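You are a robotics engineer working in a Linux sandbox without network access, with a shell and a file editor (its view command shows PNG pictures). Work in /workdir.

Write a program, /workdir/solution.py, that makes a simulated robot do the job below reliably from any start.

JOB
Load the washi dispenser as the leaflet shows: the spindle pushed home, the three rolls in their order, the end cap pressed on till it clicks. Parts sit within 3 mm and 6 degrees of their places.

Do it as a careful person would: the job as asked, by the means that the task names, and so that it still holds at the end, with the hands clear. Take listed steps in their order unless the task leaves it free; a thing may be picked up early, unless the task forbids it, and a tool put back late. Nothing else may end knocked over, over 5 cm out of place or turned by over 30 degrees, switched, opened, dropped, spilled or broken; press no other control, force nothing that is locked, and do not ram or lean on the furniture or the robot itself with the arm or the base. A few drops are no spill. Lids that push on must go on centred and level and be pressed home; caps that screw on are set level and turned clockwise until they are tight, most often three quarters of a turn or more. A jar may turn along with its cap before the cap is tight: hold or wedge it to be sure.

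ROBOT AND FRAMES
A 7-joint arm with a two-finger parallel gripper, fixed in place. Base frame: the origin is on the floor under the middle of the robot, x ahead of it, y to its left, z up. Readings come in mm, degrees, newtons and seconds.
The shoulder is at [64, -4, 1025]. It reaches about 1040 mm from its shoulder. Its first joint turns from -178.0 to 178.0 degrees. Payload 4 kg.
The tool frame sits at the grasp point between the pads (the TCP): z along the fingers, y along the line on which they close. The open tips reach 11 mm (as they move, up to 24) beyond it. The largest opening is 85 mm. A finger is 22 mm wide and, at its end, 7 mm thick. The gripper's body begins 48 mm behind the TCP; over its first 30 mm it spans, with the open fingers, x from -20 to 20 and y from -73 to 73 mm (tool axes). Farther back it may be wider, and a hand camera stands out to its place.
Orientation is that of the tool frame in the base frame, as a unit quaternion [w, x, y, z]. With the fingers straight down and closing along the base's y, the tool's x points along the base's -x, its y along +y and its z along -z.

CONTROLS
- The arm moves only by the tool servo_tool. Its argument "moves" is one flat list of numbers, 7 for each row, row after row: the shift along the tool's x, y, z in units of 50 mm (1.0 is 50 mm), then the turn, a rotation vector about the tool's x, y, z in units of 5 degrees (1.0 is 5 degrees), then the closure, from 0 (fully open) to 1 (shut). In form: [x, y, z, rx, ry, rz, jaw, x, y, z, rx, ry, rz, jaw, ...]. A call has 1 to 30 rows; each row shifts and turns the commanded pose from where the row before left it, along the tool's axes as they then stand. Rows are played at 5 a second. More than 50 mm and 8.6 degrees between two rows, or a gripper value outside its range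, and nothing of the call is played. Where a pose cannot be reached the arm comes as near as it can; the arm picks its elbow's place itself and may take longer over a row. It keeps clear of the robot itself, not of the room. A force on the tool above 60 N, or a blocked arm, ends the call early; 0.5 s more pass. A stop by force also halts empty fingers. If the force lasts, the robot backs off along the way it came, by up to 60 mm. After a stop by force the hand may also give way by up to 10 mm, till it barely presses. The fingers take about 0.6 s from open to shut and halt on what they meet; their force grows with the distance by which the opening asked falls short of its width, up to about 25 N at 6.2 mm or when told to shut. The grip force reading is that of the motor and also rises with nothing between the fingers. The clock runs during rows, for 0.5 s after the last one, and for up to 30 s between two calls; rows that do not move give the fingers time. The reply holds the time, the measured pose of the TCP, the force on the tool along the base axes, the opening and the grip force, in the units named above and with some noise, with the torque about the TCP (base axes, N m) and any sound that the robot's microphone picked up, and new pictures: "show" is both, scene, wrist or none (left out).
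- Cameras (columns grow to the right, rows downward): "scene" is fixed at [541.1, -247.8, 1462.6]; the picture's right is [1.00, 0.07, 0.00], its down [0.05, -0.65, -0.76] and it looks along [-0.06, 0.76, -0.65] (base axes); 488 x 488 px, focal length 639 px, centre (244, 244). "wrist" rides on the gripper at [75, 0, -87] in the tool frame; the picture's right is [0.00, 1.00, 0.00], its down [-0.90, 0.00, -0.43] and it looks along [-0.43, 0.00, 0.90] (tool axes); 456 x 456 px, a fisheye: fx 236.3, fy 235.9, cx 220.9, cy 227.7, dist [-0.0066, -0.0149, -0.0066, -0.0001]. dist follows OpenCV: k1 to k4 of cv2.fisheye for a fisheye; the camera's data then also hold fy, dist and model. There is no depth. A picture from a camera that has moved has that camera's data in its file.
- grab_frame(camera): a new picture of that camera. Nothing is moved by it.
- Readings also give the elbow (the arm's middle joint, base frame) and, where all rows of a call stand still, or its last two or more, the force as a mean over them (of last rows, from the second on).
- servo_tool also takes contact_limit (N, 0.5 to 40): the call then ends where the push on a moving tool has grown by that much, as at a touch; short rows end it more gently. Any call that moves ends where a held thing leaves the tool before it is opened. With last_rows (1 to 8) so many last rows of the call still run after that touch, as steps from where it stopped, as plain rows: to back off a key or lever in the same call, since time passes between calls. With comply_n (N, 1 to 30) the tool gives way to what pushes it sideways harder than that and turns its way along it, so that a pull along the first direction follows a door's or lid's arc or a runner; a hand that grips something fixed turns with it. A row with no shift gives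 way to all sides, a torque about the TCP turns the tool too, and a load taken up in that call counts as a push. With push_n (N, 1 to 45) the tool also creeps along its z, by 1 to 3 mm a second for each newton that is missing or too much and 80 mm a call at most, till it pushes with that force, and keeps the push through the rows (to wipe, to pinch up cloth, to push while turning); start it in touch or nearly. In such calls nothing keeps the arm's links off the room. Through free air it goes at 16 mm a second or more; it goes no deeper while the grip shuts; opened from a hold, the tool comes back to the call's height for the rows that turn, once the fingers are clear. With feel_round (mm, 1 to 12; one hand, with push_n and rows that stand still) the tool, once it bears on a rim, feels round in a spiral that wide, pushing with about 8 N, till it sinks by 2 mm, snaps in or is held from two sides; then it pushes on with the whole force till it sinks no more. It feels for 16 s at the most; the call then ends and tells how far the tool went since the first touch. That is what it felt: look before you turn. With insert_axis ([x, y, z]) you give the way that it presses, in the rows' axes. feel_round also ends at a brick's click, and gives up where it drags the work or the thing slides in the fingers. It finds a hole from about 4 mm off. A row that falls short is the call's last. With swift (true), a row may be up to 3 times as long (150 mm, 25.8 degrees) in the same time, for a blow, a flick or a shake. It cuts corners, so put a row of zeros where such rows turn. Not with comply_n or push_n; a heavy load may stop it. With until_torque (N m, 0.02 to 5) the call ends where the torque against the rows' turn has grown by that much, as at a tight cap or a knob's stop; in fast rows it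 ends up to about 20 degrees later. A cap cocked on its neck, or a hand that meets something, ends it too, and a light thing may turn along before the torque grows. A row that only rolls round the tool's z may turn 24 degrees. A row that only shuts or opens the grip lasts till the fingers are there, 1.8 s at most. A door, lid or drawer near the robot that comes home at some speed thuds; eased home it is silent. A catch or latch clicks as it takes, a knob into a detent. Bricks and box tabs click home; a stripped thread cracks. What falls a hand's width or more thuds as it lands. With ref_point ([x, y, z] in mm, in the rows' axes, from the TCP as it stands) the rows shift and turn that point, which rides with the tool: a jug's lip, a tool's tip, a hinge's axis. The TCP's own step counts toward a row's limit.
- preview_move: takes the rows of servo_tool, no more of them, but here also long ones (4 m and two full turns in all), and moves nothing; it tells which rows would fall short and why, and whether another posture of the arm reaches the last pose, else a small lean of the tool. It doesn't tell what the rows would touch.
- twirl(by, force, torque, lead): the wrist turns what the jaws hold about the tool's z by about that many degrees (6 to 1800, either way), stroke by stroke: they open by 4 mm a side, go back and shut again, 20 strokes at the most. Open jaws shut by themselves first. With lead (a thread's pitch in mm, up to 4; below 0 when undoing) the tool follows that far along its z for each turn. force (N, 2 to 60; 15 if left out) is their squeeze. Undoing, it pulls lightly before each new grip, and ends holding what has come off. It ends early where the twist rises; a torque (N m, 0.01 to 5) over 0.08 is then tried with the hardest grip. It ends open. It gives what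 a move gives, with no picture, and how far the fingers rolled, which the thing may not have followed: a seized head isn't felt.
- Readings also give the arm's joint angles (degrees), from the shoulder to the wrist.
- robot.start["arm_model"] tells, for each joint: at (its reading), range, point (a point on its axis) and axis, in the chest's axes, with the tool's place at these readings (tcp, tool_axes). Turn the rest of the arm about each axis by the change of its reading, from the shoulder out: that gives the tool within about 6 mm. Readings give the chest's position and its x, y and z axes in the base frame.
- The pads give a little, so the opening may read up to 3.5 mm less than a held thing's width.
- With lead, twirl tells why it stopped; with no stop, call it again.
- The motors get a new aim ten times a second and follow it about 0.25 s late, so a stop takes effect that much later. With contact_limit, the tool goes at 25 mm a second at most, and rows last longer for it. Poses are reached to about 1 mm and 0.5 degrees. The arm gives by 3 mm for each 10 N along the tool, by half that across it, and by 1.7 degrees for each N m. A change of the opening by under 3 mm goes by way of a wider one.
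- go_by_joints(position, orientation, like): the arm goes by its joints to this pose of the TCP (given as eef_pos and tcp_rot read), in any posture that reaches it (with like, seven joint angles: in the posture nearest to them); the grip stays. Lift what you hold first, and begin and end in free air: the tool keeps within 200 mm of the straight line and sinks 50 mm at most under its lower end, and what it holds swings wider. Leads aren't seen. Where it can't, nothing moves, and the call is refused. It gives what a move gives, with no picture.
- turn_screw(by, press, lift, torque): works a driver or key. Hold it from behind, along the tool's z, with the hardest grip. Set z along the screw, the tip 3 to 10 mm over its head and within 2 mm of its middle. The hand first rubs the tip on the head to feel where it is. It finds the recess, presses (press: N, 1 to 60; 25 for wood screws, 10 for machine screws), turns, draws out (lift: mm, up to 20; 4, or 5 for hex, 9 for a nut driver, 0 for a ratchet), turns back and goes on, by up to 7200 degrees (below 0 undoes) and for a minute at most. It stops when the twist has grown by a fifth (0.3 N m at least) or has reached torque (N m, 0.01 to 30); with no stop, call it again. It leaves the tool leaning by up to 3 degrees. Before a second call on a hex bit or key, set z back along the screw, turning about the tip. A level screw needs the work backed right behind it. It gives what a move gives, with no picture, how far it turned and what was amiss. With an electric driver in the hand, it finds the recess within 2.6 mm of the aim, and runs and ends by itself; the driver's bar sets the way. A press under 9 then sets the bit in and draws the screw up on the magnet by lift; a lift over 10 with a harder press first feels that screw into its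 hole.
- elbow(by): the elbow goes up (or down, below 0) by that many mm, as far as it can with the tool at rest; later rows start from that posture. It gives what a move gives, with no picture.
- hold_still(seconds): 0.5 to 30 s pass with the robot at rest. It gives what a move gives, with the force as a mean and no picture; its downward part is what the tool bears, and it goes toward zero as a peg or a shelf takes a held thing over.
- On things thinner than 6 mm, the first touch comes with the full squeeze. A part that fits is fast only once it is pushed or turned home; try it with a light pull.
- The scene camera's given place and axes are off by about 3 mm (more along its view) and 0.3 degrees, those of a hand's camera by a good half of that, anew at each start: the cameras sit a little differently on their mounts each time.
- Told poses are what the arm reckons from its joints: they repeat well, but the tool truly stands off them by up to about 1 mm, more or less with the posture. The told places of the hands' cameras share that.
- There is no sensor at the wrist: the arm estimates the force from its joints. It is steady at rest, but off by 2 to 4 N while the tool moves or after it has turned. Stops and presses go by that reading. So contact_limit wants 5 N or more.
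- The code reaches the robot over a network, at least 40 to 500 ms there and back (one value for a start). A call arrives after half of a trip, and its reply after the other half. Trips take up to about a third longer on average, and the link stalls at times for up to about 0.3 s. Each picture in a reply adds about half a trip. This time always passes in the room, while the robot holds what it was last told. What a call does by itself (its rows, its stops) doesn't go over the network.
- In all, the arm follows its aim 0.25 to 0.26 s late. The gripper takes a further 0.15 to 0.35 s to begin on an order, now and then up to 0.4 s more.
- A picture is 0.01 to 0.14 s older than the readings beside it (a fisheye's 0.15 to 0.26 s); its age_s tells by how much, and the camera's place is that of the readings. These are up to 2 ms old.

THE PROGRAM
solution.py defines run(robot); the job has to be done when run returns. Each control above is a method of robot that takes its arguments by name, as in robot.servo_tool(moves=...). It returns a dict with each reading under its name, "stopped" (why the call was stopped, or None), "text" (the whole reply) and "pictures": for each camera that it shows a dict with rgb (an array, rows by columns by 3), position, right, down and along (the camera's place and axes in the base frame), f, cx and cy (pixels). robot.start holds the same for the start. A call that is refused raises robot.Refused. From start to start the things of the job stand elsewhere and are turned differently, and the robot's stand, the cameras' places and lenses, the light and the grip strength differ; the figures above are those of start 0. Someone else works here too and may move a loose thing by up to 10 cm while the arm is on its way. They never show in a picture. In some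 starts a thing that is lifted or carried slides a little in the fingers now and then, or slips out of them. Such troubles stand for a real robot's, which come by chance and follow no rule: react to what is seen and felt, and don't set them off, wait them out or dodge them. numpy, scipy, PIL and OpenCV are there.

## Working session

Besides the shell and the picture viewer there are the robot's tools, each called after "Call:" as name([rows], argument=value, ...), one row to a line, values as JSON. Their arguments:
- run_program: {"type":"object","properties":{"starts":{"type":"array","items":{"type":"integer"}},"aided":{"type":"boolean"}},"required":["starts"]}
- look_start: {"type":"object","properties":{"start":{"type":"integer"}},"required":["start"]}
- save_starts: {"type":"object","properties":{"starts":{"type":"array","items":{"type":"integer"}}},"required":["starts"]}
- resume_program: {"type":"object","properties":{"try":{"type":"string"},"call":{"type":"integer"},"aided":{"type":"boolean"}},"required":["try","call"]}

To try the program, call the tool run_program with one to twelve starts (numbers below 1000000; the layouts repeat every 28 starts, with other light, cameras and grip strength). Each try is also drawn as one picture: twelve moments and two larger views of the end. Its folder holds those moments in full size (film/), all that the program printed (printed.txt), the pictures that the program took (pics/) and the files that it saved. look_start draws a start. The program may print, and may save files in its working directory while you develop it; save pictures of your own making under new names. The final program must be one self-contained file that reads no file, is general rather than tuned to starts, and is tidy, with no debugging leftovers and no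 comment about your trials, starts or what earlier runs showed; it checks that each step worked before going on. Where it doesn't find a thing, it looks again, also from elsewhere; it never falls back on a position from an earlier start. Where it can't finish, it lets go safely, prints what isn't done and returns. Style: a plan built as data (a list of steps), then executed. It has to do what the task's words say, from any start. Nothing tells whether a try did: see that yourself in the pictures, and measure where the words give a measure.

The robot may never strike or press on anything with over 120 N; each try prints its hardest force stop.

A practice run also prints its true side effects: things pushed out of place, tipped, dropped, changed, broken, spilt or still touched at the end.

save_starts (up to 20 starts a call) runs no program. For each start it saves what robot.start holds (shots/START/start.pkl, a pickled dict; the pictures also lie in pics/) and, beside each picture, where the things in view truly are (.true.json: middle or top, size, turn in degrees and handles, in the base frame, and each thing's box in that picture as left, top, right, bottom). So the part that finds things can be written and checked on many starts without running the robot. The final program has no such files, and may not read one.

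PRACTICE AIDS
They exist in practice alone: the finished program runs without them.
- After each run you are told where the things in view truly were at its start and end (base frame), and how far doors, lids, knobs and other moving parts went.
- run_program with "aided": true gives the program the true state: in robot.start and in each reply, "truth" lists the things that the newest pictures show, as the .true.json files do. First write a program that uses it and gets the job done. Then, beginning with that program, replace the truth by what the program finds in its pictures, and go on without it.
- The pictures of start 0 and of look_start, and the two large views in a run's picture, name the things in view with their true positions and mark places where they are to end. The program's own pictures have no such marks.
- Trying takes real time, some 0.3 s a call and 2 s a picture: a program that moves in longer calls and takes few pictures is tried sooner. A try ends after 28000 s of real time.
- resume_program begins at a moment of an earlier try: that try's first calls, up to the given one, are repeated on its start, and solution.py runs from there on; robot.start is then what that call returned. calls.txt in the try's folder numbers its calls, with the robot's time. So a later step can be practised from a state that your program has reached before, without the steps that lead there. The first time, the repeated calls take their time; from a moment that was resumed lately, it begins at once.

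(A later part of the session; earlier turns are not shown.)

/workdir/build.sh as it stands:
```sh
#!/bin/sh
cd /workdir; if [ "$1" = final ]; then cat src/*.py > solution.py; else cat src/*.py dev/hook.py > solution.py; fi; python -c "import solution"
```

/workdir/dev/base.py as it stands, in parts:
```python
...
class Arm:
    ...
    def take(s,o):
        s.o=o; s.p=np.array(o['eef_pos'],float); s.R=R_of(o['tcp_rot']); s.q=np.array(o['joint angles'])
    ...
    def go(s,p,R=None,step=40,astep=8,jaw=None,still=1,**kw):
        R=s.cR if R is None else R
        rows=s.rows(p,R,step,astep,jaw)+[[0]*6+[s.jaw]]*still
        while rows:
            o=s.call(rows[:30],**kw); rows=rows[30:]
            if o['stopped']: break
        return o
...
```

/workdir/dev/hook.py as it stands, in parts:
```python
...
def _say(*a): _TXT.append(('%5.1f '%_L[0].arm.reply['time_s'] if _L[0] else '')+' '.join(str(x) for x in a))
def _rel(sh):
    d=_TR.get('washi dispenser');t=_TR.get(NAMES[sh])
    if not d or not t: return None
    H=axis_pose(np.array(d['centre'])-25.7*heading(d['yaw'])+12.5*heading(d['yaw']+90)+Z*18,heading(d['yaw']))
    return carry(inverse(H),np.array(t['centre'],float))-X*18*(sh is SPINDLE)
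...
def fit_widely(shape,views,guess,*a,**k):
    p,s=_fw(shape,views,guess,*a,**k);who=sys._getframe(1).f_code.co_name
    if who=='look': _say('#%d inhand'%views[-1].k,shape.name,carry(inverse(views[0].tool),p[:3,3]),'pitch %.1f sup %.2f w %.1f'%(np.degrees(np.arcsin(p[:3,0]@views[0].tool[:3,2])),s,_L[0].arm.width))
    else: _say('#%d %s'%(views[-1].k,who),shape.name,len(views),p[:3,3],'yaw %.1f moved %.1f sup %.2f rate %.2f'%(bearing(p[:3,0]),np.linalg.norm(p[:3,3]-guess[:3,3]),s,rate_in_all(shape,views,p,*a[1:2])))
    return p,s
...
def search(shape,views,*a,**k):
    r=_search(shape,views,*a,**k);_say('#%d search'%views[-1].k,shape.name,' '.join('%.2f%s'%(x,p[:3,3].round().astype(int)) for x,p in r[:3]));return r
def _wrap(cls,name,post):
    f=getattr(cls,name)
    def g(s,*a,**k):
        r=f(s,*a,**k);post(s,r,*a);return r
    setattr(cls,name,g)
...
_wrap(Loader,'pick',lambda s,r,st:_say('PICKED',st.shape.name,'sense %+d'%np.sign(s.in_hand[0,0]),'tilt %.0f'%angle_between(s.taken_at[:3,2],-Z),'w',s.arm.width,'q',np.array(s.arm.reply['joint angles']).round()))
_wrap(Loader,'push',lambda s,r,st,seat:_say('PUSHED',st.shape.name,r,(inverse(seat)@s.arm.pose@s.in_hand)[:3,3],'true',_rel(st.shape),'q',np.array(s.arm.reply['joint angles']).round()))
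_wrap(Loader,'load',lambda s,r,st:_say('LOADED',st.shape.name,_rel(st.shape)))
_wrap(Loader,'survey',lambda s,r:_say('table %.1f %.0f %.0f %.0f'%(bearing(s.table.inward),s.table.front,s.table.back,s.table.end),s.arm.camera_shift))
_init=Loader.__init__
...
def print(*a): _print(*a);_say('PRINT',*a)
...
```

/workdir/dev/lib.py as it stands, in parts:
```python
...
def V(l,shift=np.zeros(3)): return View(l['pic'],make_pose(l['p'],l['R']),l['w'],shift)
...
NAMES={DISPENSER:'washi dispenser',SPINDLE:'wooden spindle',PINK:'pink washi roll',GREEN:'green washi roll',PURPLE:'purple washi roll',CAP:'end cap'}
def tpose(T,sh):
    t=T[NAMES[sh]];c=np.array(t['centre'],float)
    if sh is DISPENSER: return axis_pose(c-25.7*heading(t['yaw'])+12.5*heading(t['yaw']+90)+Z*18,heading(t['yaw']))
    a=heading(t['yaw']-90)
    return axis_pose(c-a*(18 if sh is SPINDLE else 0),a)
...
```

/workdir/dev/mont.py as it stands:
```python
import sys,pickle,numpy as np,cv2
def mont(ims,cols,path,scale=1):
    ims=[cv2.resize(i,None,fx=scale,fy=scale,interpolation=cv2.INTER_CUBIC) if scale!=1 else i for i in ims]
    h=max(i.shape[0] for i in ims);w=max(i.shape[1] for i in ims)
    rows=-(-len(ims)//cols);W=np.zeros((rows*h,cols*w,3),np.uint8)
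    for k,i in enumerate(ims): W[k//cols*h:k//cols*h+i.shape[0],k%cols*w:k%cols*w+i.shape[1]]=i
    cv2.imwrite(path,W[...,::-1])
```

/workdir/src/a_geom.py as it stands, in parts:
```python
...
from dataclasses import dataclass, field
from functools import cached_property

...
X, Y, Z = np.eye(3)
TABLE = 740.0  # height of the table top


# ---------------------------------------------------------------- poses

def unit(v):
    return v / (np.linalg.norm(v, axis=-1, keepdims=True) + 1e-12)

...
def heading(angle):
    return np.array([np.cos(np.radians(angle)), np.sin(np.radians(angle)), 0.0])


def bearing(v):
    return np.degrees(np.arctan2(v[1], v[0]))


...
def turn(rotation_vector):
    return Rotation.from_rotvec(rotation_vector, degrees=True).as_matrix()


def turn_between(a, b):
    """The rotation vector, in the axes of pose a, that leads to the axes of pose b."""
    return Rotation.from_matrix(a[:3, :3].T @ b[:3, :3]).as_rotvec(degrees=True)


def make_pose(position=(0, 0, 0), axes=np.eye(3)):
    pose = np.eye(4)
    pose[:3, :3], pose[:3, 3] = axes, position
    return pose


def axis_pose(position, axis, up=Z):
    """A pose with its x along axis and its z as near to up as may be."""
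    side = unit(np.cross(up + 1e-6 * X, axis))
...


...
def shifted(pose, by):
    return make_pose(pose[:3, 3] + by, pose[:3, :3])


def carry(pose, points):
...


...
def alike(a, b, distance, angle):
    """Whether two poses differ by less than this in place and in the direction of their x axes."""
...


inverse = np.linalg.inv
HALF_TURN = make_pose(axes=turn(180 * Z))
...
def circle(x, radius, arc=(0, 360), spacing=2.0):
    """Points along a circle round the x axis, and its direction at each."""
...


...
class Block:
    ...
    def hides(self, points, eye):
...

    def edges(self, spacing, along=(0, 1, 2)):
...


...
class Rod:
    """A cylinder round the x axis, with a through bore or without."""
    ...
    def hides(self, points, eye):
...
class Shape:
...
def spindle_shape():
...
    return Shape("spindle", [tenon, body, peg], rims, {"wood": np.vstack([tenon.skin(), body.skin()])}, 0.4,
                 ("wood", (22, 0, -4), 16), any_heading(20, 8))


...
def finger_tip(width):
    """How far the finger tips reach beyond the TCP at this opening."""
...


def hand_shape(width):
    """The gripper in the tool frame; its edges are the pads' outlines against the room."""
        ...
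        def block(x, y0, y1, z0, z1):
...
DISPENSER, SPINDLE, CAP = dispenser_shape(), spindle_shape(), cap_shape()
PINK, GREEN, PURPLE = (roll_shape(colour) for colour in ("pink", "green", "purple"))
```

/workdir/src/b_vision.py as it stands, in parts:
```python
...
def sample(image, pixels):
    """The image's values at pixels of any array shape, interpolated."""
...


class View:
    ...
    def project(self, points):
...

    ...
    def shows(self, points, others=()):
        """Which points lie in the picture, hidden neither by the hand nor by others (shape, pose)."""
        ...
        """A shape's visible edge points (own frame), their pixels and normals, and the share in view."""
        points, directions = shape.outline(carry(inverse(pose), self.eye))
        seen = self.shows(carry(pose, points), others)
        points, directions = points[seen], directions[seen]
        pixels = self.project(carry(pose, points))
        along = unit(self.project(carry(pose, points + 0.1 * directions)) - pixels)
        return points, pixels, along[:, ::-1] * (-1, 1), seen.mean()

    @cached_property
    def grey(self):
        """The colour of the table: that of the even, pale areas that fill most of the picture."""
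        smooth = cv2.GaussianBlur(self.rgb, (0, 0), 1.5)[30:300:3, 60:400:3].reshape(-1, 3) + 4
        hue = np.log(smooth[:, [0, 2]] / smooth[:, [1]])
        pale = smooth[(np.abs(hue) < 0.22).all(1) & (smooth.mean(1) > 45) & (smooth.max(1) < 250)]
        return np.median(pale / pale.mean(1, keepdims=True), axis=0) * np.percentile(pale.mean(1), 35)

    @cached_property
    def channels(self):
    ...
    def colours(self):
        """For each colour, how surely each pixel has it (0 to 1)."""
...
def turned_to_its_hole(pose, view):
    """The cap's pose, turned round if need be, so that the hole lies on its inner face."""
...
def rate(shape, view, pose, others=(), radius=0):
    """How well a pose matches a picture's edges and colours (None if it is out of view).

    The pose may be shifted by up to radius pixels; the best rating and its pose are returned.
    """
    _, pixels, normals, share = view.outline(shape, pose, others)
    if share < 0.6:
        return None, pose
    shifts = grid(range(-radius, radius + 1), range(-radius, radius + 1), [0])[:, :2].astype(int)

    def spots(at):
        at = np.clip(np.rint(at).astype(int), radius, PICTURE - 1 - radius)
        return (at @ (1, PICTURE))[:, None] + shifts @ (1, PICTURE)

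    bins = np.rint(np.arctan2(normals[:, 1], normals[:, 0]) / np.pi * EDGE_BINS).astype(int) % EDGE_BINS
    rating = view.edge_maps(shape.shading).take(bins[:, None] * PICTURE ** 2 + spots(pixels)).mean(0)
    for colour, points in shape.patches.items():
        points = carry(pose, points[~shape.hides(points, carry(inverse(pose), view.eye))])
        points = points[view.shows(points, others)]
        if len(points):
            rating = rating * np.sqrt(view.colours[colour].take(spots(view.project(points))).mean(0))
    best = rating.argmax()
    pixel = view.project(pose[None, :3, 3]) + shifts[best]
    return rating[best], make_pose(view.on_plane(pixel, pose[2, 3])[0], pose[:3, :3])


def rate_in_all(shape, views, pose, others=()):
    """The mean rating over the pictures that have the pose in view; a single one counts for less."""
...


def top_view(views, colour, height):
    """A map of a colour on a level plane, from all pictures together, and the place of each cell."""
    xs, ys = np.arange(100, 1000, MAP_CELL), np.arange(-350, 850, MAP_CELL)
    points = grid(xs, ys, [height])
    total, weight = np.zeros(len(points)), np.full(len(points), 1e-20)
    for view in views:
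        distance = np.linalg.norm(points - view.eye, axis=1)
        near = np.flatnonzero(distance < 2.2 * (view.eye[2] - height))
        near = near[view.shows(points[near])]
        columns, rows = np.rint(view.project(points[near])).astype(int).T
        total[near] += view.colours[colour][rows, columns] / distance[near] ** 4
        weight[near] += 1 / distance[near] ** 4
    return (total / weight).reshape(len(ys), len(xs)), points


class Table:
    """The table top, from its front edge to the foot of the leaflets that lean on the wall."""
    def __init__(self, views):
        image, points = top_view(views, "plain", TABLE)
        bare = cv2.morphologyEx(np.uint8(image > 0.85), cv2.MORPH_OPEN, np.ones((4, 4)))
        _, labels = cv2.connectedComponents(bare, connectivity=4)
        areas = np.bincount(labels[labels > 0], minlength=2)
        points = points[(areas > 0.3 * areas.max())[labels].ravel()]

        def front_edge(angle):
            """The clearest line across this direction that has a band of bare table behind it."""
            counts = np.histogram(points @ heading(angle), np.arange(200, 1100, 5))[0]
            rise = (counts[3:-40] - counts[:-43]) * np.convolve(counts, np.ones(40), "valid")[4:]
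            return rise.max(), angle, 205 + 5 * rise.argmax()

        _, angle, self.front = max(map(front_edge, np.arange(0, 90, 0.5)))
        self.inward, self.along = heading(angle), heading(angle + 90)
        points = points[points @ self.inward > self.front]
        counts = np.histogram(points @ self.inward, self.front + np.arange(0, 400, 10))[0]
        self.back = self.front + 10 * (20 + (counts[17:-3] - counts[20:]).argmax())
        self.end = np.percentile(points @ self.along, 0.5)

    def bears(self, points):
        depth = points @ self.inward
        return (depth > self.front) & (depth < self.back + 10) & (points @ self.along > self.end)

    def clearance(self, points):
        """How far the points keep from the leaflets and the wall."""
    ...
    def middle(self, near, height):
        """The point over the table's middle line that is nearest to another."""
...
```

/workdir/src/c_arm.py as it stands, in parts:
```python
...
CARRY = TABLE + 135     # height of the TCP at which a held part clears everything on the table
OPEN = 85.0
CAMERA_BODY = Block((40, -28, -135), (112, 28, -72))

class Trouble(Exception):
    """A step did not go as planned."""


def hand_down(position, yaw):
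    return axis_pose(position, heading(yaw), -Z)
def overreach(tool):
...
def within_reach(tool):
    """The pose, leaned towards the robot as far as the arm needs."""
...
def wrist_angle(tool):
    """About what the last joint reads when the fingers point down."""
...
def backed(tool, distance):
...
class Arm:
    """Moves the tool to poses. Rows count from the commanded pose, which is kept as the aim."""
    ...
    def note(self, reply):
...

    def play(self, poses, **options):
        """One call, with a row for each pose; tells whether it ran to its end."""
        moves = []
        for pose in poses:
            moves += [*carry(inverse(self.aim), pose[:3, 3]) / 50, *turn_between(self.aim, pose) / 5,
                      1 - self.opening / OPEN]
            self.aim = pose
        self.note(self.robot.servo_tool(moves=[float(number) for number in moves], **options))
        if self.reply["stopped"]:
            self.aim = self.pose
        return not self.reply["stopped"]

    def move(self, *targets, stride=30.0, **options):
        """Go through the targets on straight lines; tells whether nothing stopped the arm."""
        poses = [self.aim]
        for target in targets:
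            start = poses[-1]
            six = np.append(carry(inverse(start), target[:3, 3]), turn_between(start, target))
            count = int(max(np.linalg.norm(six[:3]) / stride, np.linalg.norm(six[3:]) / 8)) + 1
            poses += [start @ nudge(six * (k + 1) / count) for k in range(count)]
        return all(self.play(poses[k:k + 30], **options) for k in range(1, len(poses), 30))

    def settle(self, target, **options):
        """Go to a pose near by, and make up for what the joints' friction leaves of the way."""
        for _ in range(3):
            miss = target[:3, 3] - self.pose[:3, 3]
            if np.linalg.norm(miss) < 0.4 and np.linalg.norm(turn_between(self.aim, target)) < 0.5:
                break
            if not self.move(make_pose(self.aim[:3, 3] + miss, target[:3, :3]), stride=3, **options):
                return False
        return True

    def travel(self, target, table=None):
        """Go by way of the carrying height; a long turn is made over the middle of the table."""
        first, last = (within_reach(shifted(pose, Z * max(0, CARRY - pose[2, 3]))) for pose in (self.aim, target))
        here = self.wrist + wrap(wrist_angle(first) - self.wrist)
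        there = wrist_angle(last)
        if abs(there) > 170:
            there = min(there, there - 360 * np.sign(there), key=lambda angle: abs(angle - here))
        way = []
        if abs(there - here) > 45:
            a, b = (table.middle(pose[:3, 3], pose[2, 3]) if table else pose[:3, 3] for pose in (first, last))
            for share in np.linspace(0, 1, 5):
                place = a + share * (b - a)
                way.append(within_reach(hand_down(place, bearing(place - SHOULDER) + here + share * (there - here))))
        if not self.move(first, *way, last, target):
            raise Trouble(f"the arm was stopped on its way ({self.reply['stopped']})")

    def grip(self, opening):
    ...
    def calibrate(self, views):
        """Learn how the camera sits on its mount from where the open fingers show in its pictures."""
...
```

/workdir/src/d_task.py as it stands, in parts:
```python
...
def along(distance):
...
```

```bash
cd /workdir && python - <<'E'
import re
s=open('src/a_geom.py').read()
s=s.replace('''    tenon, body, peg = Rod(-19.4, 0.5, 8.0), Rod(-0.2, 46.3, 11.95), Rod(46.0, 55.4, 5.0)
    rims = [circle(-19.4, 7.8), circle(-0.2, 11.9), circle(46.3, 12.0), circle(55.4, 5.0, spacing=1.5)]''',
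'''    tenon, body, peg = Rod(-19.4, 0.5, 7.9), Rod(-0.1, 46.0, 11.9), Rod(45.5, 55.3, 4.95)
    rims = [circle(-19.4, 7.75), circle(-0.1, 11.85), circle(46.0, 11.9), circle(55.3, 4.95, spacing=1.5)]''')
open('src/a_geom.py','w').write(s)
E
cat > dev/t10.py <<'E'
from lib import *
# accuracy of measuring the part just loaded
for f in sorted(glob.glob(f'/workdir/runs/{sys.argv[1]}/log.pkl')):
    L=pickle.load(open(f,'rb'));print(f[14:-8])
    for a,b in zip(L,L[1:]):
        if a['held'] or b['held'] or a['tag']!='view_dispenser' or b['tag']!='view_dispenser' or not a['n']: continue
        vs=[V(l,l['shift']) for l in (a,b)];n=a['n'];D=b['poses']['dispenser']
        load=[(s.shape,D@DROOP@along(s.place)) for s in PLAN[:n]]
        D,_=fit_widely(DISPENSER,vs,D,(5,5,1.5,.01,.01,5),load)
        load=[(s.shape,D@DROOP@along(s.place)) for s in PLAN[:n]]
        sh,g=load[-1];oth=load[:-1]+[(DISPENSER,D)]
        p,s=fit_widely(sh,vs,g,(5,.5,1,.01,1,1),oth)
        T=tpose(b['truth'],DISPENSER);t=carry(inverse(T),np.array(b['truth'][NAMES[sh]]['centre'],float))-X*18*(sh is SPINDLE)
        print('  ',sh.name.ljust(12),carry(inverse(D),p[:3,3]),turn_between(D,p),'sup %.2f rate %.2f'%(s,rate_in_all(sh,vs,p,oth)),'true',t)
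E
cd dev && python t10.py '010*'
```

```text
010_start0
   spindle      [ 1.6  -0.01  0.17] [-0.    1.45 -0.18] sup 0.77 rate 0.65 true [ 1.4   0.36 -1.  ]
   pink roll    [10.29  0.15 -0.4 ] [0.   2.04 0.16] sup 0.75 rate 0.66 true [10.19  0.12 -1.  ]
   green roll   [24.24 -0.31 -0.86] [0.   3.49 0.01] sup 0.80 rate 0.71 true [23.77 -0.61 -2.  ]
   purple roll  [39.8  -0.33 -1.  ] [-0.01  3.09 -0.79] sup 0.97 rate 0.78 true [40.02  0.35 -2.  ]
   end cap      [57.29 -0.61 -1.87] [-0.    1.55 -0.1 ] sup 0.72 rate 0.46 true [55.97 -0.5  -2.  ]
010_start13
010_start19
   spindle      [ 0.09 -0.05  0.68] [-0.    1.6  -0.31] sup 0.75 rate 0.73 true [ 0.61  0.45 -1.  ]
   pink roll    [ 8.03 -0.45  0.46] [0.01 2.67 0.81] sup 0.71 rate 0.74 true [ 8.63 -0.22 -1.  ]
   green roll   [24.6  -0.26 -1.42] [-0.    0.85 -0.17] sup 0.80 rate 0.69 true [23.89 -0.59 -2.  ]
   purple roll  [38.58 -0.47 -1.26] [0.   1.96 0.06] sup 0.97 rate 0.00 true [38.31 -0.42 -2.  ]
   end cap      [56.45  0.26 -1.32] [0.01 0.43 0.45] sup 0.64 rate 0.67 true [56.34 -0.2  -2.  ]
010_start26
   spindle      [-0.08 -0.06  0.18] [-0.    1.07 -0.2 ] sup 0.75 rate 0.66 true [ 0.78  0.03 -1.  ]
   pink roll    [10.82 -0.14 -0.33] [0.   0.43 0.15] sup 0.97 rate 0.53 true [10.97 -0.13 -2.  ]
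   green roll   [23.45 -0.23 -1.22] [0.   2.1  0.03] sup 0.89 rate 0.00 true [23.77  0.39 -2.  ]
   purple roll  [38.28 -0.24 -2.09] [0.   2.33 0.09] sup 0.96 rate 0.00 true [38.63  0.06 -2.  ]
   end cap      [56.06 -0.47 -1.29] [0.01 0.81 0.69] sup 0.64 rate 0.51 true [56.31 -0.46 -2.  ]
```

```bash
cd /workdir && cp -r src src_v1 && python - <<'E'
s=open('src/b_vision.py').read()
s=s.replace('''    for colour, points in shape.patches.items():
        points = carry(pose, points[~shape.hides(points, carry(inverse(pose), view.eye))])
        points = points[view.shows(points, others)]
        if len(points):
            rating = rating * np.sqrt(view.colours[colour].take(spots(view.project(points))).mean(0))
''','''    for colour, pixels in view.patches(shape, pose, others):
        rating = rating * np.sqrt(view.colours[colour].take(spots(pixels)).mean(0))
''')
s=s.replace('''    @cached_property
    def grey(self):''','''    def patches(self, shape, pose, others=()):
        """Each colour of a shape that is in view, with the pixels that should have it."""
        for colour, points in shape.patches.items():
            points = carry(pose, points[~shape.hides(points, carry(inverse(pose), self.eye))])
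            points = points[self.shows(points, others)]
            if len(points):
                yield colour, self.project(points)

    @cached_property
    def grey(self):''')
s=s.replace('''def top_view(views, colour, height):''','''def colour_match(shape, views, pose, others=()):
    """The share of a shape's visible surface that has the right colour in the pictures."""
    shares = [sample(view.colours[colour], pixels).mean()
              for view in views for colour, pixels in view.patches(shape, pose, others)]
    return np.mean(shares) if shares else 0.0


def top_view(views, colour, height):''')
s=s.replace('''        points = points[(areas > 0.3 * areas.max())[labels].ravel()]
''','''        points = points[(areas > 0.3 * areas.max())[labels].ravel()]
        if len(points) < 1000:
            raise Trouble("the table is not to be seen")
''')
s=s.replace('''        self.end = np.percentile(points @ self.along, 0.5)
''','''        self.end = np.percentile(points[points @ self.inward < self.front + 120] @ self.along, 0.5)
''')
s=s.replace('''(points @ self.along > self.end)''','''(points @ self.along > self.end - 40)''')
open('src/b_vision.py','w').write(s)
s=open('src/c_arm.py').read()
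s=s.replace('''class Trouble(Exception):
    """A step did not go as planned."""


''','')
open('src/c_arm.py','w').write(s)
s=open('src/a_geom.py').read()
s=s.replace('''TABLE = 740.0  # height of the table top

''','''TABLE = 740.0  # height of the table top


class Trouble(Exception):
    """A step did not go as planned."""

''')
open('src/a_geom.py','w').write(s)
E
cat > dev/t11.py <<'E'
from lib import *
ims=[]
for f in sorted(glob.glob('/workdir/runs/008*/log.pkl')):
    L=pickle.load(open(f,'rb'));L=[l for l in L if l['cam']=='wrist']
    vs=[V(l) for l in L][-4:]
    a=Table(vs[:3]);b=Table(vs)
    T=L[-1]['truth']
    al=[np.array(T[n]['centre'])@b.along for n in NAMES.values() if n in T]
    print(f[14:-8],len(L),'3:',round(bearing(a.inward),1),a.front,a.back,round(a.end),'4:',round(bearing(b.inward),1),b.front,b.back,round(b.end),'parts',round(min(al)),round(max(al)))
E
cd dev; python t11.py; python - <<'E'
import json,glob,numpy as np
a=np.array([-1,1,0])/2**.5;i=np.array([1,1,0])/2**.5
for s in range(28):
    T={}
    for f in glob.glob(f'/workdir/shots/{s}/pics/*true.json'):
        for t in json.load(open(f))['things']: T[t['name']]=np.array(t['centre'])
    P=[v for k,v in T.items() if any(w in k for w in('washi','spindle','end cap'))]
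    print(s,len(P),int(min(p@a for p in P)),int(max(p@a for p in P)),end=' | ')
E
```

```text
008_start28 3 3: 45.0 555 825 -454 4: 45.0 555 825 -454 parts -332 81
008_start29 3 3: 45.0 455 735 -457 4: 45.0 455 735 -457 parts -364 -37
008_start30 3 3: 45.0 455 735 -643 4: 45.0 455 735 -643 parts -517 -87
008_start31 3 3: 45.0 505 775 -502 4: 45.0 505 775 -502 parts -401 83
008_start32 3 3: 45.0 505 775 -649 4: 45.0 505 775 -649 parts -455 -99
008_start33 3 3: 45.0 505 775 -607 4: 45.0 505 775 -607 parts -460 -197
008_start34 3 3: 45.0 460 690 -649 4: 45.0 460 690 -649 parts -501 -113
008_start35 3 3: 45.0 410 690 -553 4: 45.0 410 690 -553 parts -443 -42
008_start36 3 3: 45.0 505 775 -502 4: 45.0 505 775 -502 parts -412 59
008_start37 3 3: 45.0 505 775 -502 4: 45.0 505 775 -502 parts -416 -121
008_start38 3 3: 45.0 455 695 -559 4: 45.0 455 695 -559 parts -449 -150
008_start41 7 3: 45.0 585 805 -460 4: 45.0 585 805 -457 parts -398 24
0 6 -331 81 | 1 6 -364 -36 | 2 7 -522 -86 | 3 6 -400 83 | 4 6 -455 -98 | 5 7 -465 -196 | 6 6 -501 -113 | 7 7 -449 -42 | 8 6 -412 59 | 9 7 -421 -120 | 10 7 -453 -149 | 11 7 -558 -141 | 12 7 -453 19 | 13 7 -403 24 | 14 6 -406 -28 | 15 6 -343 43 | 16 7 -372 21 | 17 6 -442 -99 | 18 6 -398 -2 | 19 6 -344 -33 | 20 6 -446 -167 | 21 7 -418 -120 | 22 6 -289 53 | 23 7 -449 -155 | 24 7 -449 -140 | 25 7 -389 -87 | 26 6 -436 -52 | 27 6 -374 -79 | 
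```

```bash
cd /workdir && python - <<'E'
s=open('src/c_arm.py').read()
a=s.index('    def play(self, poses');b=s.index('    def move(self, *targets')
s=s[:a]+'''    def play(self, poses, **options):
        """One call, with a row for each pose; tells whether it ran to its end."""
        moves = []
        for last, pose in zip([self.aim, *poses], poses):
            moves += [*carry(inverse(last), pose[:3, 3]) / 50, *turn_between(last, pose) / 5,
                      1 - self.opening / OPEN]
        try:
            self.note(self.robot.servo_tool(moves=[float(number) for number in moves], **options))
        except self.robot.Refused as refusal:
            raise Trouble(f"a move was refused ({refusal})") from refusal
        arrived = not self.reply["stopped"] and alike(self.pose, poses[-1], 15, 6)
        self.aim = poses[-1] if arrived else self.pose
        return arrived

'''+s[b:]
s=s.replace('''    def settle(self, target, **options):''','''    def go(self, *targets, **options):
        """A move through free air."""
        if not self.move(*targets, **options):
            raise Trouble(f"the arm did not get there ({self.reply['stopped'] or 'out of reach'})")

    def settle(self, target, **options):''')
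s=s.replace('''        if not self.move(first, *way, last, target):
            raise Trouble(f"the arm was stopped on its way ({self.reply['stopped']})")
''','''        self.go(first, *way, last, target)
''')
s=s.replace('''            if not self.move(make_pose(self.aim[:3, 3] + miss, target[:3, :3]), stride=3, **options):
                return False
        return True
''','''            if not self.move(make_pose(self.aim[:3, 3] + miss, target[:3, :3]), stride=3, **options):
                break
''')
open('src/c_arm.py','w').write(s)
E
cat > src/d_task.py <<'E'


# ---------------------------------------------------------------- the job

@dataclass
class Step:
    """One part to be loaded. Places are those of its origin along the dispenser's axis."""
    shape: Shape
    finish: str      # "home": pushed to its stop, "place": set at its place, "click": pressed on
    front: float     # where it is lined up, clear of everything
    entry: float     # where it first meets its seat
    borne: float     # from where on the seat bears it
    place: float     # where it is to end
    slack: float     # how far off that place it is left without a second push
    diameter: float  # where the fingers take it
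    hold_at: float   # where along its axis they take it
    depth: float     # how far their tips reach beyond its axis


PLAN = [
    #    shape    finish   front entry borne place slack diameter hold_at depth
    Step(SPINDLE, "home",  27.0, 20.0, 10.0,  0.5,  2.0,  24.0,   28.0,    7.5),
    Step(PINK,    "place", 70.5, 55.5, 43.5,  8.6,  2.0,  38.0,    6.0,   12.0),
    Step(GREEN,   "place", 70.5, 55.5, 43.5, 23.8,  2.0,  38.0,    6.0,   12.0),
    Step(PURPLE,  "place", 70.5, 55.5, 43.5, 39.1,  1.3,  38.0,    6.0,   12.0),
    Step(CAP,     "click", 70.5, 63.5, 60.0, 56.0,  2.5,  38.0,    6.0,   12.0),
]

SURVEY = [(50, 580), (36, 580), (22, 610), (8, 650)]         # bearing and distance of each picture
PROBES = [(0, 0), (0, 0.8), (0, -0.8), (0.8, 0), (-0.8, 0)]  # sideways and upward, for each try at a seat
PRESSES = [(2.5, 1.5, 7), (5.0, 1.5, 7), (4.0, 10.0, 1)]     # downward, stroke and strokes, on the cap
DROOP = make_pose(axes=turn(1.8 * Y))                        # of the spindle in its socket
TOLERANCE = 2.5  # greatest error of a loaded part's place
FOUND = 0.36     # least rating of a thing in a search
SURE = 0.55      # least share of its edges that a close picture has to show
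TOUCH = 5        # N
ATTEMPTS = 6


def along(distance):
    return make_pose(distance * X)


def rolled(angle):
    return make_pose(axes=turn(angle * X))


def grip_on(step, sense, pitch, lean=0):
    """The tool's pose in the frame of the part; sense is 1 if the camera is on the outer side.

    The hand is pitched outward and leaned round the axis. The pads stay behind the part's inner
    face, and the tips over the rest that it lies on.
    """
    sin_pitch, sin_lean, sin_double = np.abs(np.sin(np.radians([pitch, lean, 2 * pitch])))
    depth = step.depth - (11 * sin_pitch + 12 * sin_lean if step.shape is SPINDLE else 6 * sin_lean)
    crossing = make_pose((step.hold_at + 5.5 * sin_double) * X, turn(pitch * Y))
    return crossing @ axis_pose((finger_tip(step.diameter) - depth) * Z, sense * X, -Z)


def hand_points(width):
    blocks = [*hand_shape(width).solids, CAMERA_BODY]
    return np.vstack([points for block in blocks for points, _ in block.edges(12.0)])


class Loader:
    def __init__(self, robot):
        self.arm = Arm(robot)
        self.table = None
        self.poses = {}       # where each thing was last seen
        self.loaded = []      # the steps that are done
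        self.held = None      # the step of the part in the hand
        self.in_hand = None   # that part's pose in the tool frame
        self.grip = grip_on(PLAN[0], 1, 0)  # the tool's pose in the frame of the part last taken
        self.taken_at = None  # the tool's pose when it took the held part from the table

    # ------------------------------------------------------------ finding things

    def still_held(self):
        return self.held is not None and self.arm.width > self.held.diameter - 5

    def look(self):
        """Take a picture, and measure in it how the held part sits in the fingers."""
        view = self.arm.look()
        if self.held:
            if not self.still_held():
                raise Trouble("it slipped out of the fingers")
            shape = self.held.shape
            pose, support = fit_widely(shape, [view], view.tool @ self.in_hand, (3, 0.5, 3, 0.01, 3, 0.7),
                                       self.others(shape))
            if support > 0.5:
                self.in_hand = inverse(view.tool) @ pose
            view.covers.append((shape, view.tool @ self.in_hand))
        return view

    def others(self, shape):
        """The things known to stand on the table or to be loaded, but for this one."""
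        return [(other, pose) for other, pose in self.poses.items() if other is not shape]

    def survey(self):
        """Look along the table, but keep off its far end, and find what is on it."""
        views = []
        for azimuth, distance in SURVEY:
            place = heading(azimuth) * distance + Z * (TABLE + 210)
            if len(views) > 2:
                table = Table(views)
                place += table.along * max(0, table.end + 110 - place @ table.along)
            self.arm.travel(within_reach(hand_down(place, azimuth + 90)))
            views.append(self.look())
        self.arm.calibrate(views)
        self.table = Table(views)
        for shape in [DISPENSER] + [step.shape for step in PLAN]:
            self.search_for(shape, views)

    def search_for(self, shape, views):
        hits = search(shape, views, self.table)
        if hits and hits[0][0] > FOUND:
            self.put(shape, hits[0][1])

    def find(self, shape):
        """Look along the whole table for a thing whose place isn't known, from two sides."""
        table = self.table
        for side, height in ((1, 190), (-1, 230)):
            if shape in self.poses:
                return
            views = []
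            for offset in np.linspace(max(table.end + 160, -450), 220, 6)[::-side]:
                place = table.middle(table.along * offset, TABLE + height)
                place -= table.inward * max(0, np.hypot(*place[:2]) - 740)
                self.arm.travel(within_reach(hand_down(place, bearing(side * table.along))), table)
                views.append(self.look())
            self.search_for(shape, views)
        if shape not in self.poses:
            raise Trouble(f"the {shape.name} is nowhere to be seen")

    def put(self, shape, pose):
        """Note where a thing is; what is loaded goes with the dispenser."""
        self.poses[shape] = pose
        if shape is DISPENSER:
            self.poses.update((step.shape, pose @ DROOP @ along(step.place)) for step in self.loaded)

    def follow(self, shape, views, load=()):
        """Measure a thing, and the steps' parts that it carries, in close pictures.

        If it isn't where it was, the last picture is searched for it; tells whether it was found.
        """
        last = self.poses.pop(shape)
        spread = (5, 5, 1.5, 0.01, 0.01, 5) if shape is DISPENSER else (5, 5, 3, 0.01, 1, 5)

        def guesses():
            yield last
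            yield from (pose for rating, pose in search(shape, views[-1:], self.table) if rating > FOUND)

        for guess in guesses():
            others = [(step.shape, guess @ DROOP @ along(step.place)) for step in load]
            pose, support = fit_widely(shape, views, guess, spread, others)
            if support > SURE and rate_in_all(shape, views, pose, others) > FOUND:
                self.put(shape, turned_to_its_hole(pose, views[-1]) if shape is CAP else pose)
                return True
        return False

    def view_dispenser(self, yaw, load):
        """Measure the dispenser in two pictures from above, with the hand at this yaw to its axis."""
        arm, views = self.arm, []
        for _ in range(8):
            self.find(DISPENSER)
            socket = self.poses[DISPENSER]
            tool = socket @ hand_down(28 * X + (CARRY - socket[2, 3]) * Z - 53 * heading(yaw), yaw)
            if views:
                tool = shifted(tool, -75 * np.sign(socket[:3, 1] @ self.table.inward) * socket[:3, 1])
            tool = within_reach(tool)
            room = self.table.clearance(carry(tool, hand_points(arm.width)))
            arm.travel(shifted(tool, self.table.inward * min(0, room - 20)), self.table)
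            views.append(self.look())
            if not self.follow(DISPENSER, views, load) or not alike(socket, self.poses[DISPENSER], 15, 10):
                views = []
            if len(views) == 2:
                return views
        raise Trouble("the dispenser could not be made out clearly")

    def seat_for(self, step, views):
        """The frame along whose axis the part goes in: the socket's, or that of the loaded spindle."""
        socket = self.poses[DISPENSER]
        if step.shape is SPINDLE:
            return socket
        pose, support = fit(SPINDLE, views, socket @ DROOP, (0.7, 0.3, 0.3, 0.01, 0.7, 1), self.others(SPINDLE), 3)
        return pose if support > 0.4 else socket @ DROOP

    def inspect(self, step):
        """The pose in which a part sits on the dispenser, and its seat; None if it isn't there."""
        views = self.view_dispenser(bearing(self.grip[:3, 0]), self.loaded + [step])
        axis = self.poses[DISPENSER] @ DROOP
        others = self.others(step.shape)
        for x in np.arange(step.place, step.entry, 8):
            pose, support = fit_widely(step.shape, views, axis @ along(x), (5, 0.5, 1, 0.01, 1, 1), others)
            if support > 0.5 and colour_match(step.shape, views, pose, others) > 0.3:
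                return pose
        return None

    # ------------------------------------------------------------ choosing a grip

    def strain(self, tool, points, obstacles):
        """Nought if the hand at this pose is well within reach and clear of the things round it."""
        points = carry(tool, points)
        gap = min((shape.distance(carry(inverse(pose), points)) for shape, pose in obstacles
                   if np.linalg.norm(pose[:3, 3] - tool[:3, 3]) < 220), default=50)
        return (8 * max(0, 8 - gap) + 1.5 * max(0, 20 - self.table.clearance(points))
                + 5 * max(0, overreach(tool)) + 0.5 * max(0, abs(wrist_angle(tool)) - 160))

    def lean_at_seat(self, step, grip):
        """The cost of loading a part that is held so, and the best lean of the hand for it."""
        socket, points = self.poses[DISPENSER], hand_points(step.diameter + 14)
        loose = [(s.shape, self.poses[s.shape]) for s in PLAN[PLAN.index(step) + 1:] if s.shape in self.poses]
        return min((abs(lean) + max(self.strain(socket @ along(x) @ rolled(lean) @ grip, points, loose)
                                    for x in (step.front, step.place)), lean) for lean in range(-18, 19, 6))

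    def plan_grip(self, step):
        """The tool's pose for picking a part up, and the same in the part's frame."""
        pose, obstacles = self.poses[step.shape], self.others(step.shape)
        ways = [pose, pose @ HALF_TURN] if step.finish == "place" else [pose]
        points = hand_points(step.diameter + 14)
        options = []
        for sense, pitch in product((1, -1), range(-15, 16, 5)):
            at_seat, _ = self.lean_at_seat(step, grip_on(step, sense, pitch))
            for way, lean in product(ways, range(-20, 21, 4)):
                grip = grip_on(step, sense, pitch, lean)
                tool = axis_pose(way[:3, 3], way[:3, 0]) @ rolled(lean) @ grip
                turning = (abs(wrist_angle(tool) - self.arm.wrist)
                           + abs(wrist_angle(tool) - wrist_angle(self.poses[DISPENSER] @ grip)))
                cost = at_seat + self.strain(tool, points, obstacles) + abs(lean) + 2 * abs(pitch)
                options.append((cost + 0.03 * turning, tool, grip))
        return min(options, key=lambda option: option[0])[1:]

    # ------------------------------------------------------------ taking and leaving a part

    def take(self, step, tool, grip):
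        """Go in along the fingers from just short of a part, and shut them on it."""
        arm, hover = self.arm, backed(tool, HOVER)
        arm.go(hover)
        if not arm.move(tool, stride=5, contact_limit=10) and not alike(arm.pose, tool, 3, 5):
            arm.move(hover)
            raise Trouble("the fingers met something on the way down")
        arm.grip(0)
        if abs(arm.width - step.diameter + 0.6) > 2.5:
            arm.grip(step.diameter + 14)
            arm.move(hover)
            raise Trouble("the fingers missed it")
        self.held, self.grip, self.in_hand = step, grip, inverse(grip)

    def pick(self, step):
        """Go over a part, measure it from high up and from close by, and lift it off the table."""
        arm, close = self.arm, False
        for _ in range(8):
            self.find(DISPENSER)
            self.find(step.shape)
            tool, grip = self.plan_grip(step)
            hover = backed(tool, HOVER)
            if close and alike(arm.aim, hover, 5, 6):
                self.take(step, tool, grip)
                self.taken_at = tool
                del self.poses[step.shape]
                arm.go(shifted(tool, 30 * Z), stride=15)
                return
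            close = alike(arm.aim, shifted(hover, Z * (arm.aim[2, 3] - hover[2, 3])), 25, 20)
            if close:
                arm.go(hover, stride=20)
            else:
                arm.travel(within_reach(shifted(hover, Z * (CARRY - hover[2, 3]))), self.table)
            close &= self.follow(step.shape, [self.look()])
        raise Trouble("it could not be made out clearly")

    def retake(self, step, pose):
        """Grip a part that sits on the dispenser."""
        _, lean = self.lean_at_seat(step, self.grip)
        tool = pose @ rolled(lean) @ self.grip
        self.arm.travel(backed(tool, HOVER), self.table)
        self.take(step, tool, self.grip)

    def release(self):
        self.arm.grip(self.held.diameter + 14)
        self.held = self.taken_at = None
        self.arm.go(backed(self.arm.aim, HOVER), stride=15)

    def empty_hand(self):
        """Set a part that is still held back where it was picked up."""
        if self.held:
            self.arm.grip(0)
        if self.still_held() and self.taken_at is not None:
            shape, pose = self.held.shape, self.taken_at @ self.in_hand
            self.arm.travel(shifted(self.taken_at, 35 * Z), self.table)
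            self.arm.move(self.taken_at, stride=3, contact_limit=TOUCH)
            self.put(shape, pose)
        if self.held:
            self.release()

    # ------------------------------------------------------------ loading a part

    def depth_of_held(self, seat):
        return (inverse(seat) @ self.arm.pose @ self.in_hand)[0, 3]

    def line_up(self, step, probe):
        """Bring the held part just short of its seat; returns the seat, or None if the way was barred."""
        arm = self.arm
        views = self.view_dispenser(bearing(self.grip[:3, 0]), self.loaded)
        cost, lean = self.lean_at_seat(step, inverse(self.in_hand))
        if cost > 80:
            raise Trouble("there is no room for the hand as it holds the part")

        def tool_at(seat, x):
            return seat @ make_pose((x, *probe)) @ rolled(lean) @ inverse(self.in_hand)

        front, socket = tool_at(self.seat_for(step, views), step.front), self.poses[DISPENSER]
        arm.travel(shifted(front, 48 * Z), self.table)
        if not arm.move(front, stride=5, contact_limit=10):
            return None
        views.append(self.look())
        if not self.follow(DISPENSER, views, self.loaded) or not alike(socket, self.poses[DISPENSER], 3, 2):
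            return None
        seat = self.seat_for(step, views)
        arm.move(tool_at(seat, step.entry + 4), stride=3, contact_limit=10)
        arm.settle(tool_at(seat, step.entry + 4), contact_limit=10)
        return seat

    def slide(self, seat, goal):
        """Slide the held part along its seat to goal, or as far as it goes; returns how far that is."""
        depth = self.depth_of_held(seat)
        for _ in range(6):
            way = seat[:3, 0] * (goal - depth)
            arrived = self.arm.move(shifted(self.arm.aim, way), stride=1.5, contact_limit=TOUCH)
            before, depth = depth, self.depth_of_held(seat)
            if arrived or before - depth < 1:
                break
        return depth

    def insert(self, step):
        """Feed the held part in till its seat bears it; returns the seat."""
        arm = self.arm
        for probe in PROBES:
            seat = self.line_up(step, probe)
            if seat is None:
                continue
            depth = self.slide(seat, step.borne - 2)
            if depth < step.borne:
                arm.aim, self.taken_at = arm.aim, None
                arm.move(shifted(arm.aim, -seat[:3, 1:3] @ probe))
                return seat
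            arm.move(shifted(arm.aim, seat[:3, 0] * (step.front - depth)), stride=4)
        raise Trouble("it would not go in")

    def clicked(self):
        return any("snap" in sound or "click" in sound for sound in self.arm.sounds)

    def press(self, seat):
        """Press the cap till it clicks; bearing down on it keeps the dispenser from sliding away."""
        arm = self.arm
        for downward, stroke, strokes in PRESSES:
            if self.clicked():
                return
            arm.move(shifted(arm.aim, -downward * Z))
            for _ in range(strokes):
                if not self.clicked():
                    arm.move(shifted(arm.aim, -stroke * seat[:3, 0]))
            lag = (arm.pose[:3, 3] - arm.aim[:3, 3]) @ seat[:3, 0]
            arm.move(shifted(arm.aim, lag * seat[:3, 0] + downward * Z))

    def finish(self, step, seat):
        """Bring the part, which its seat bears, to its place."""
        if step.finish == "place":
            self.slide(seat, step.place)
            self.look()
            rest = step.place - self.depth_of_held(seat)
            self.arm.settle(shifted(self.arm.pose, rest * seat[:3, 0]), contact_limit=TOUCH)
        else:
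            self.slide(seat, step.place - 5)
        if step.finish == "click":
            self.press(seat)

    def load(self, step):
        """Load a part from the table, or push it on if it is on the dispenser already, and check it."""
        self.arm.opening = step.diameter + 14
        pose = None if step.shape in self.poses else self.inspect(step)
        if pose is None:
            self.pick(step)
            self.arm.sounds.clear()
            seat, slack = self.insert(step), step.slack
        else:
            self.retake(step, pose)
            seat, slack = self.poses[DISPENSER] @ DROOP, TOLERANCE
        self.finish(step, seat)
        self.release()
        pose = self.inspect(step)
        if pose is None:
            raise Trouble("it did not stay on the dispenser")
        error = carry(inverse(self.poses[DISPENSER]), pose[:3, 3])[0] - step.place
        if abs(error) > slack:
            raise Trouble(f"it is {error:.1f} mm off its place")
        if step.finish == "click" and not self.clicked():
            raise Trouble("it has not clicked")
        self.loaded.append(step)
        self.put(DISPENSER, self.poses[DISPENSER])

    def withdraw(self):
        self.arm.go(within_reach(shifted(self.arm.aim, Z * (CARRY + 60 - self.arm.aim[2, 3]))))

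    def attempt(self, name, action, *arguments):
        """Try an action, each time with an empty hand, till it works; tells whether it did."""
        for _ in range(ATTEMPTS):
            try:
                self.empty_hand()
                action(*arguments)
                return True
            except Trouble as trouble:
                print(f"{name}: {trouble}")
        return False


def run(robot):
    loader = Loader(robot)
    if loader.attempt("survey", loader.survey):
        for step in PLAN:
            if not loader.attempt(step.shape.name, loader.load, step):
                break
    loader.attempt("withdrawal", loader.withdraw)
    left = [step.shape.name for step in PLAN if step not in loader.loaded]
    print("Not loaded: " + ", ".join(left) if left else "The dispenser is loaded.")
E
sed -i 's/                arm.aim, self.taken_at = arm.aim, None/                self.taken_at = None/; s/^TOUCH = 5        # N/HOVER = 42       # how far short of a part the hand stops to look\nTOUCH = 5        # N/' src/d_task.py
sed -i 's/^from functools import cached_property/from functools import cached_property\nfrom itertools import product/' src/a_geom.py
python - <<'E'
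s=open('/workdir/dev/hook.py').read()
a=s.index("_wrap(Loader,'push'");b=s.index("_wrap(Loader,'load'")
s=s[:a]+'''_wrap(Loader,'slide',lambda s,r,seat,goal:_say('  slid to %.1f:'%goal,(inverse(seat)@s.arm.pose@s.in_hand)[:3,3]))
_wrap(Loader,'inspect',lambda s,r,st:_say('INSPECT',st.shape.name,r is not None and carry(inverse(s.poses[DISPENSER]),r[:3,3]),'true',_rel(st.shape),'q',np.array(s.arm.reply['joint angles']).round()))
_press=Loader.press
def _press2(s,seat):
    p=s.arm.pose[:3,3].copy();n=len(s.arm.sounds);_press(s,seat);_say('PRESS calls',len(s.arm.sounds)-n,'went',(s.arm.pose[:3,3]-p)@seat[:3,:3],s.clicked())
Loader.press=_press2
'''+s[b:]
s=s.replace("_wrap(Loader,'load',lambda s,r,st:_say('LOADED',st.shape.name,_rel(st.shape)))\n","")
s=s.replace("'yaw %.1f moved %.1f sup %.2f rate %.2f'%(bearing(p[:3,0]),np.linalg.norm(p[:3,3]-guess[:3,3]),s,rate_in_all(shape,views,p,*a[1:2])))","'yaw %.1f moved %.1f sup %.2f rate %.2f col %.2f'%(bearing(p[:3,0]),np.linalg.norm(p[:3,3]-guess[:3,3]),s,rate_in_all(shape,views,p,*a[1:2]),colour_match(shape,views,p,*a[1:2])))")
open('/workdir/dev/hook.py','w').write(s)
E
./build.sh && echo ok
```

```text
ok
```

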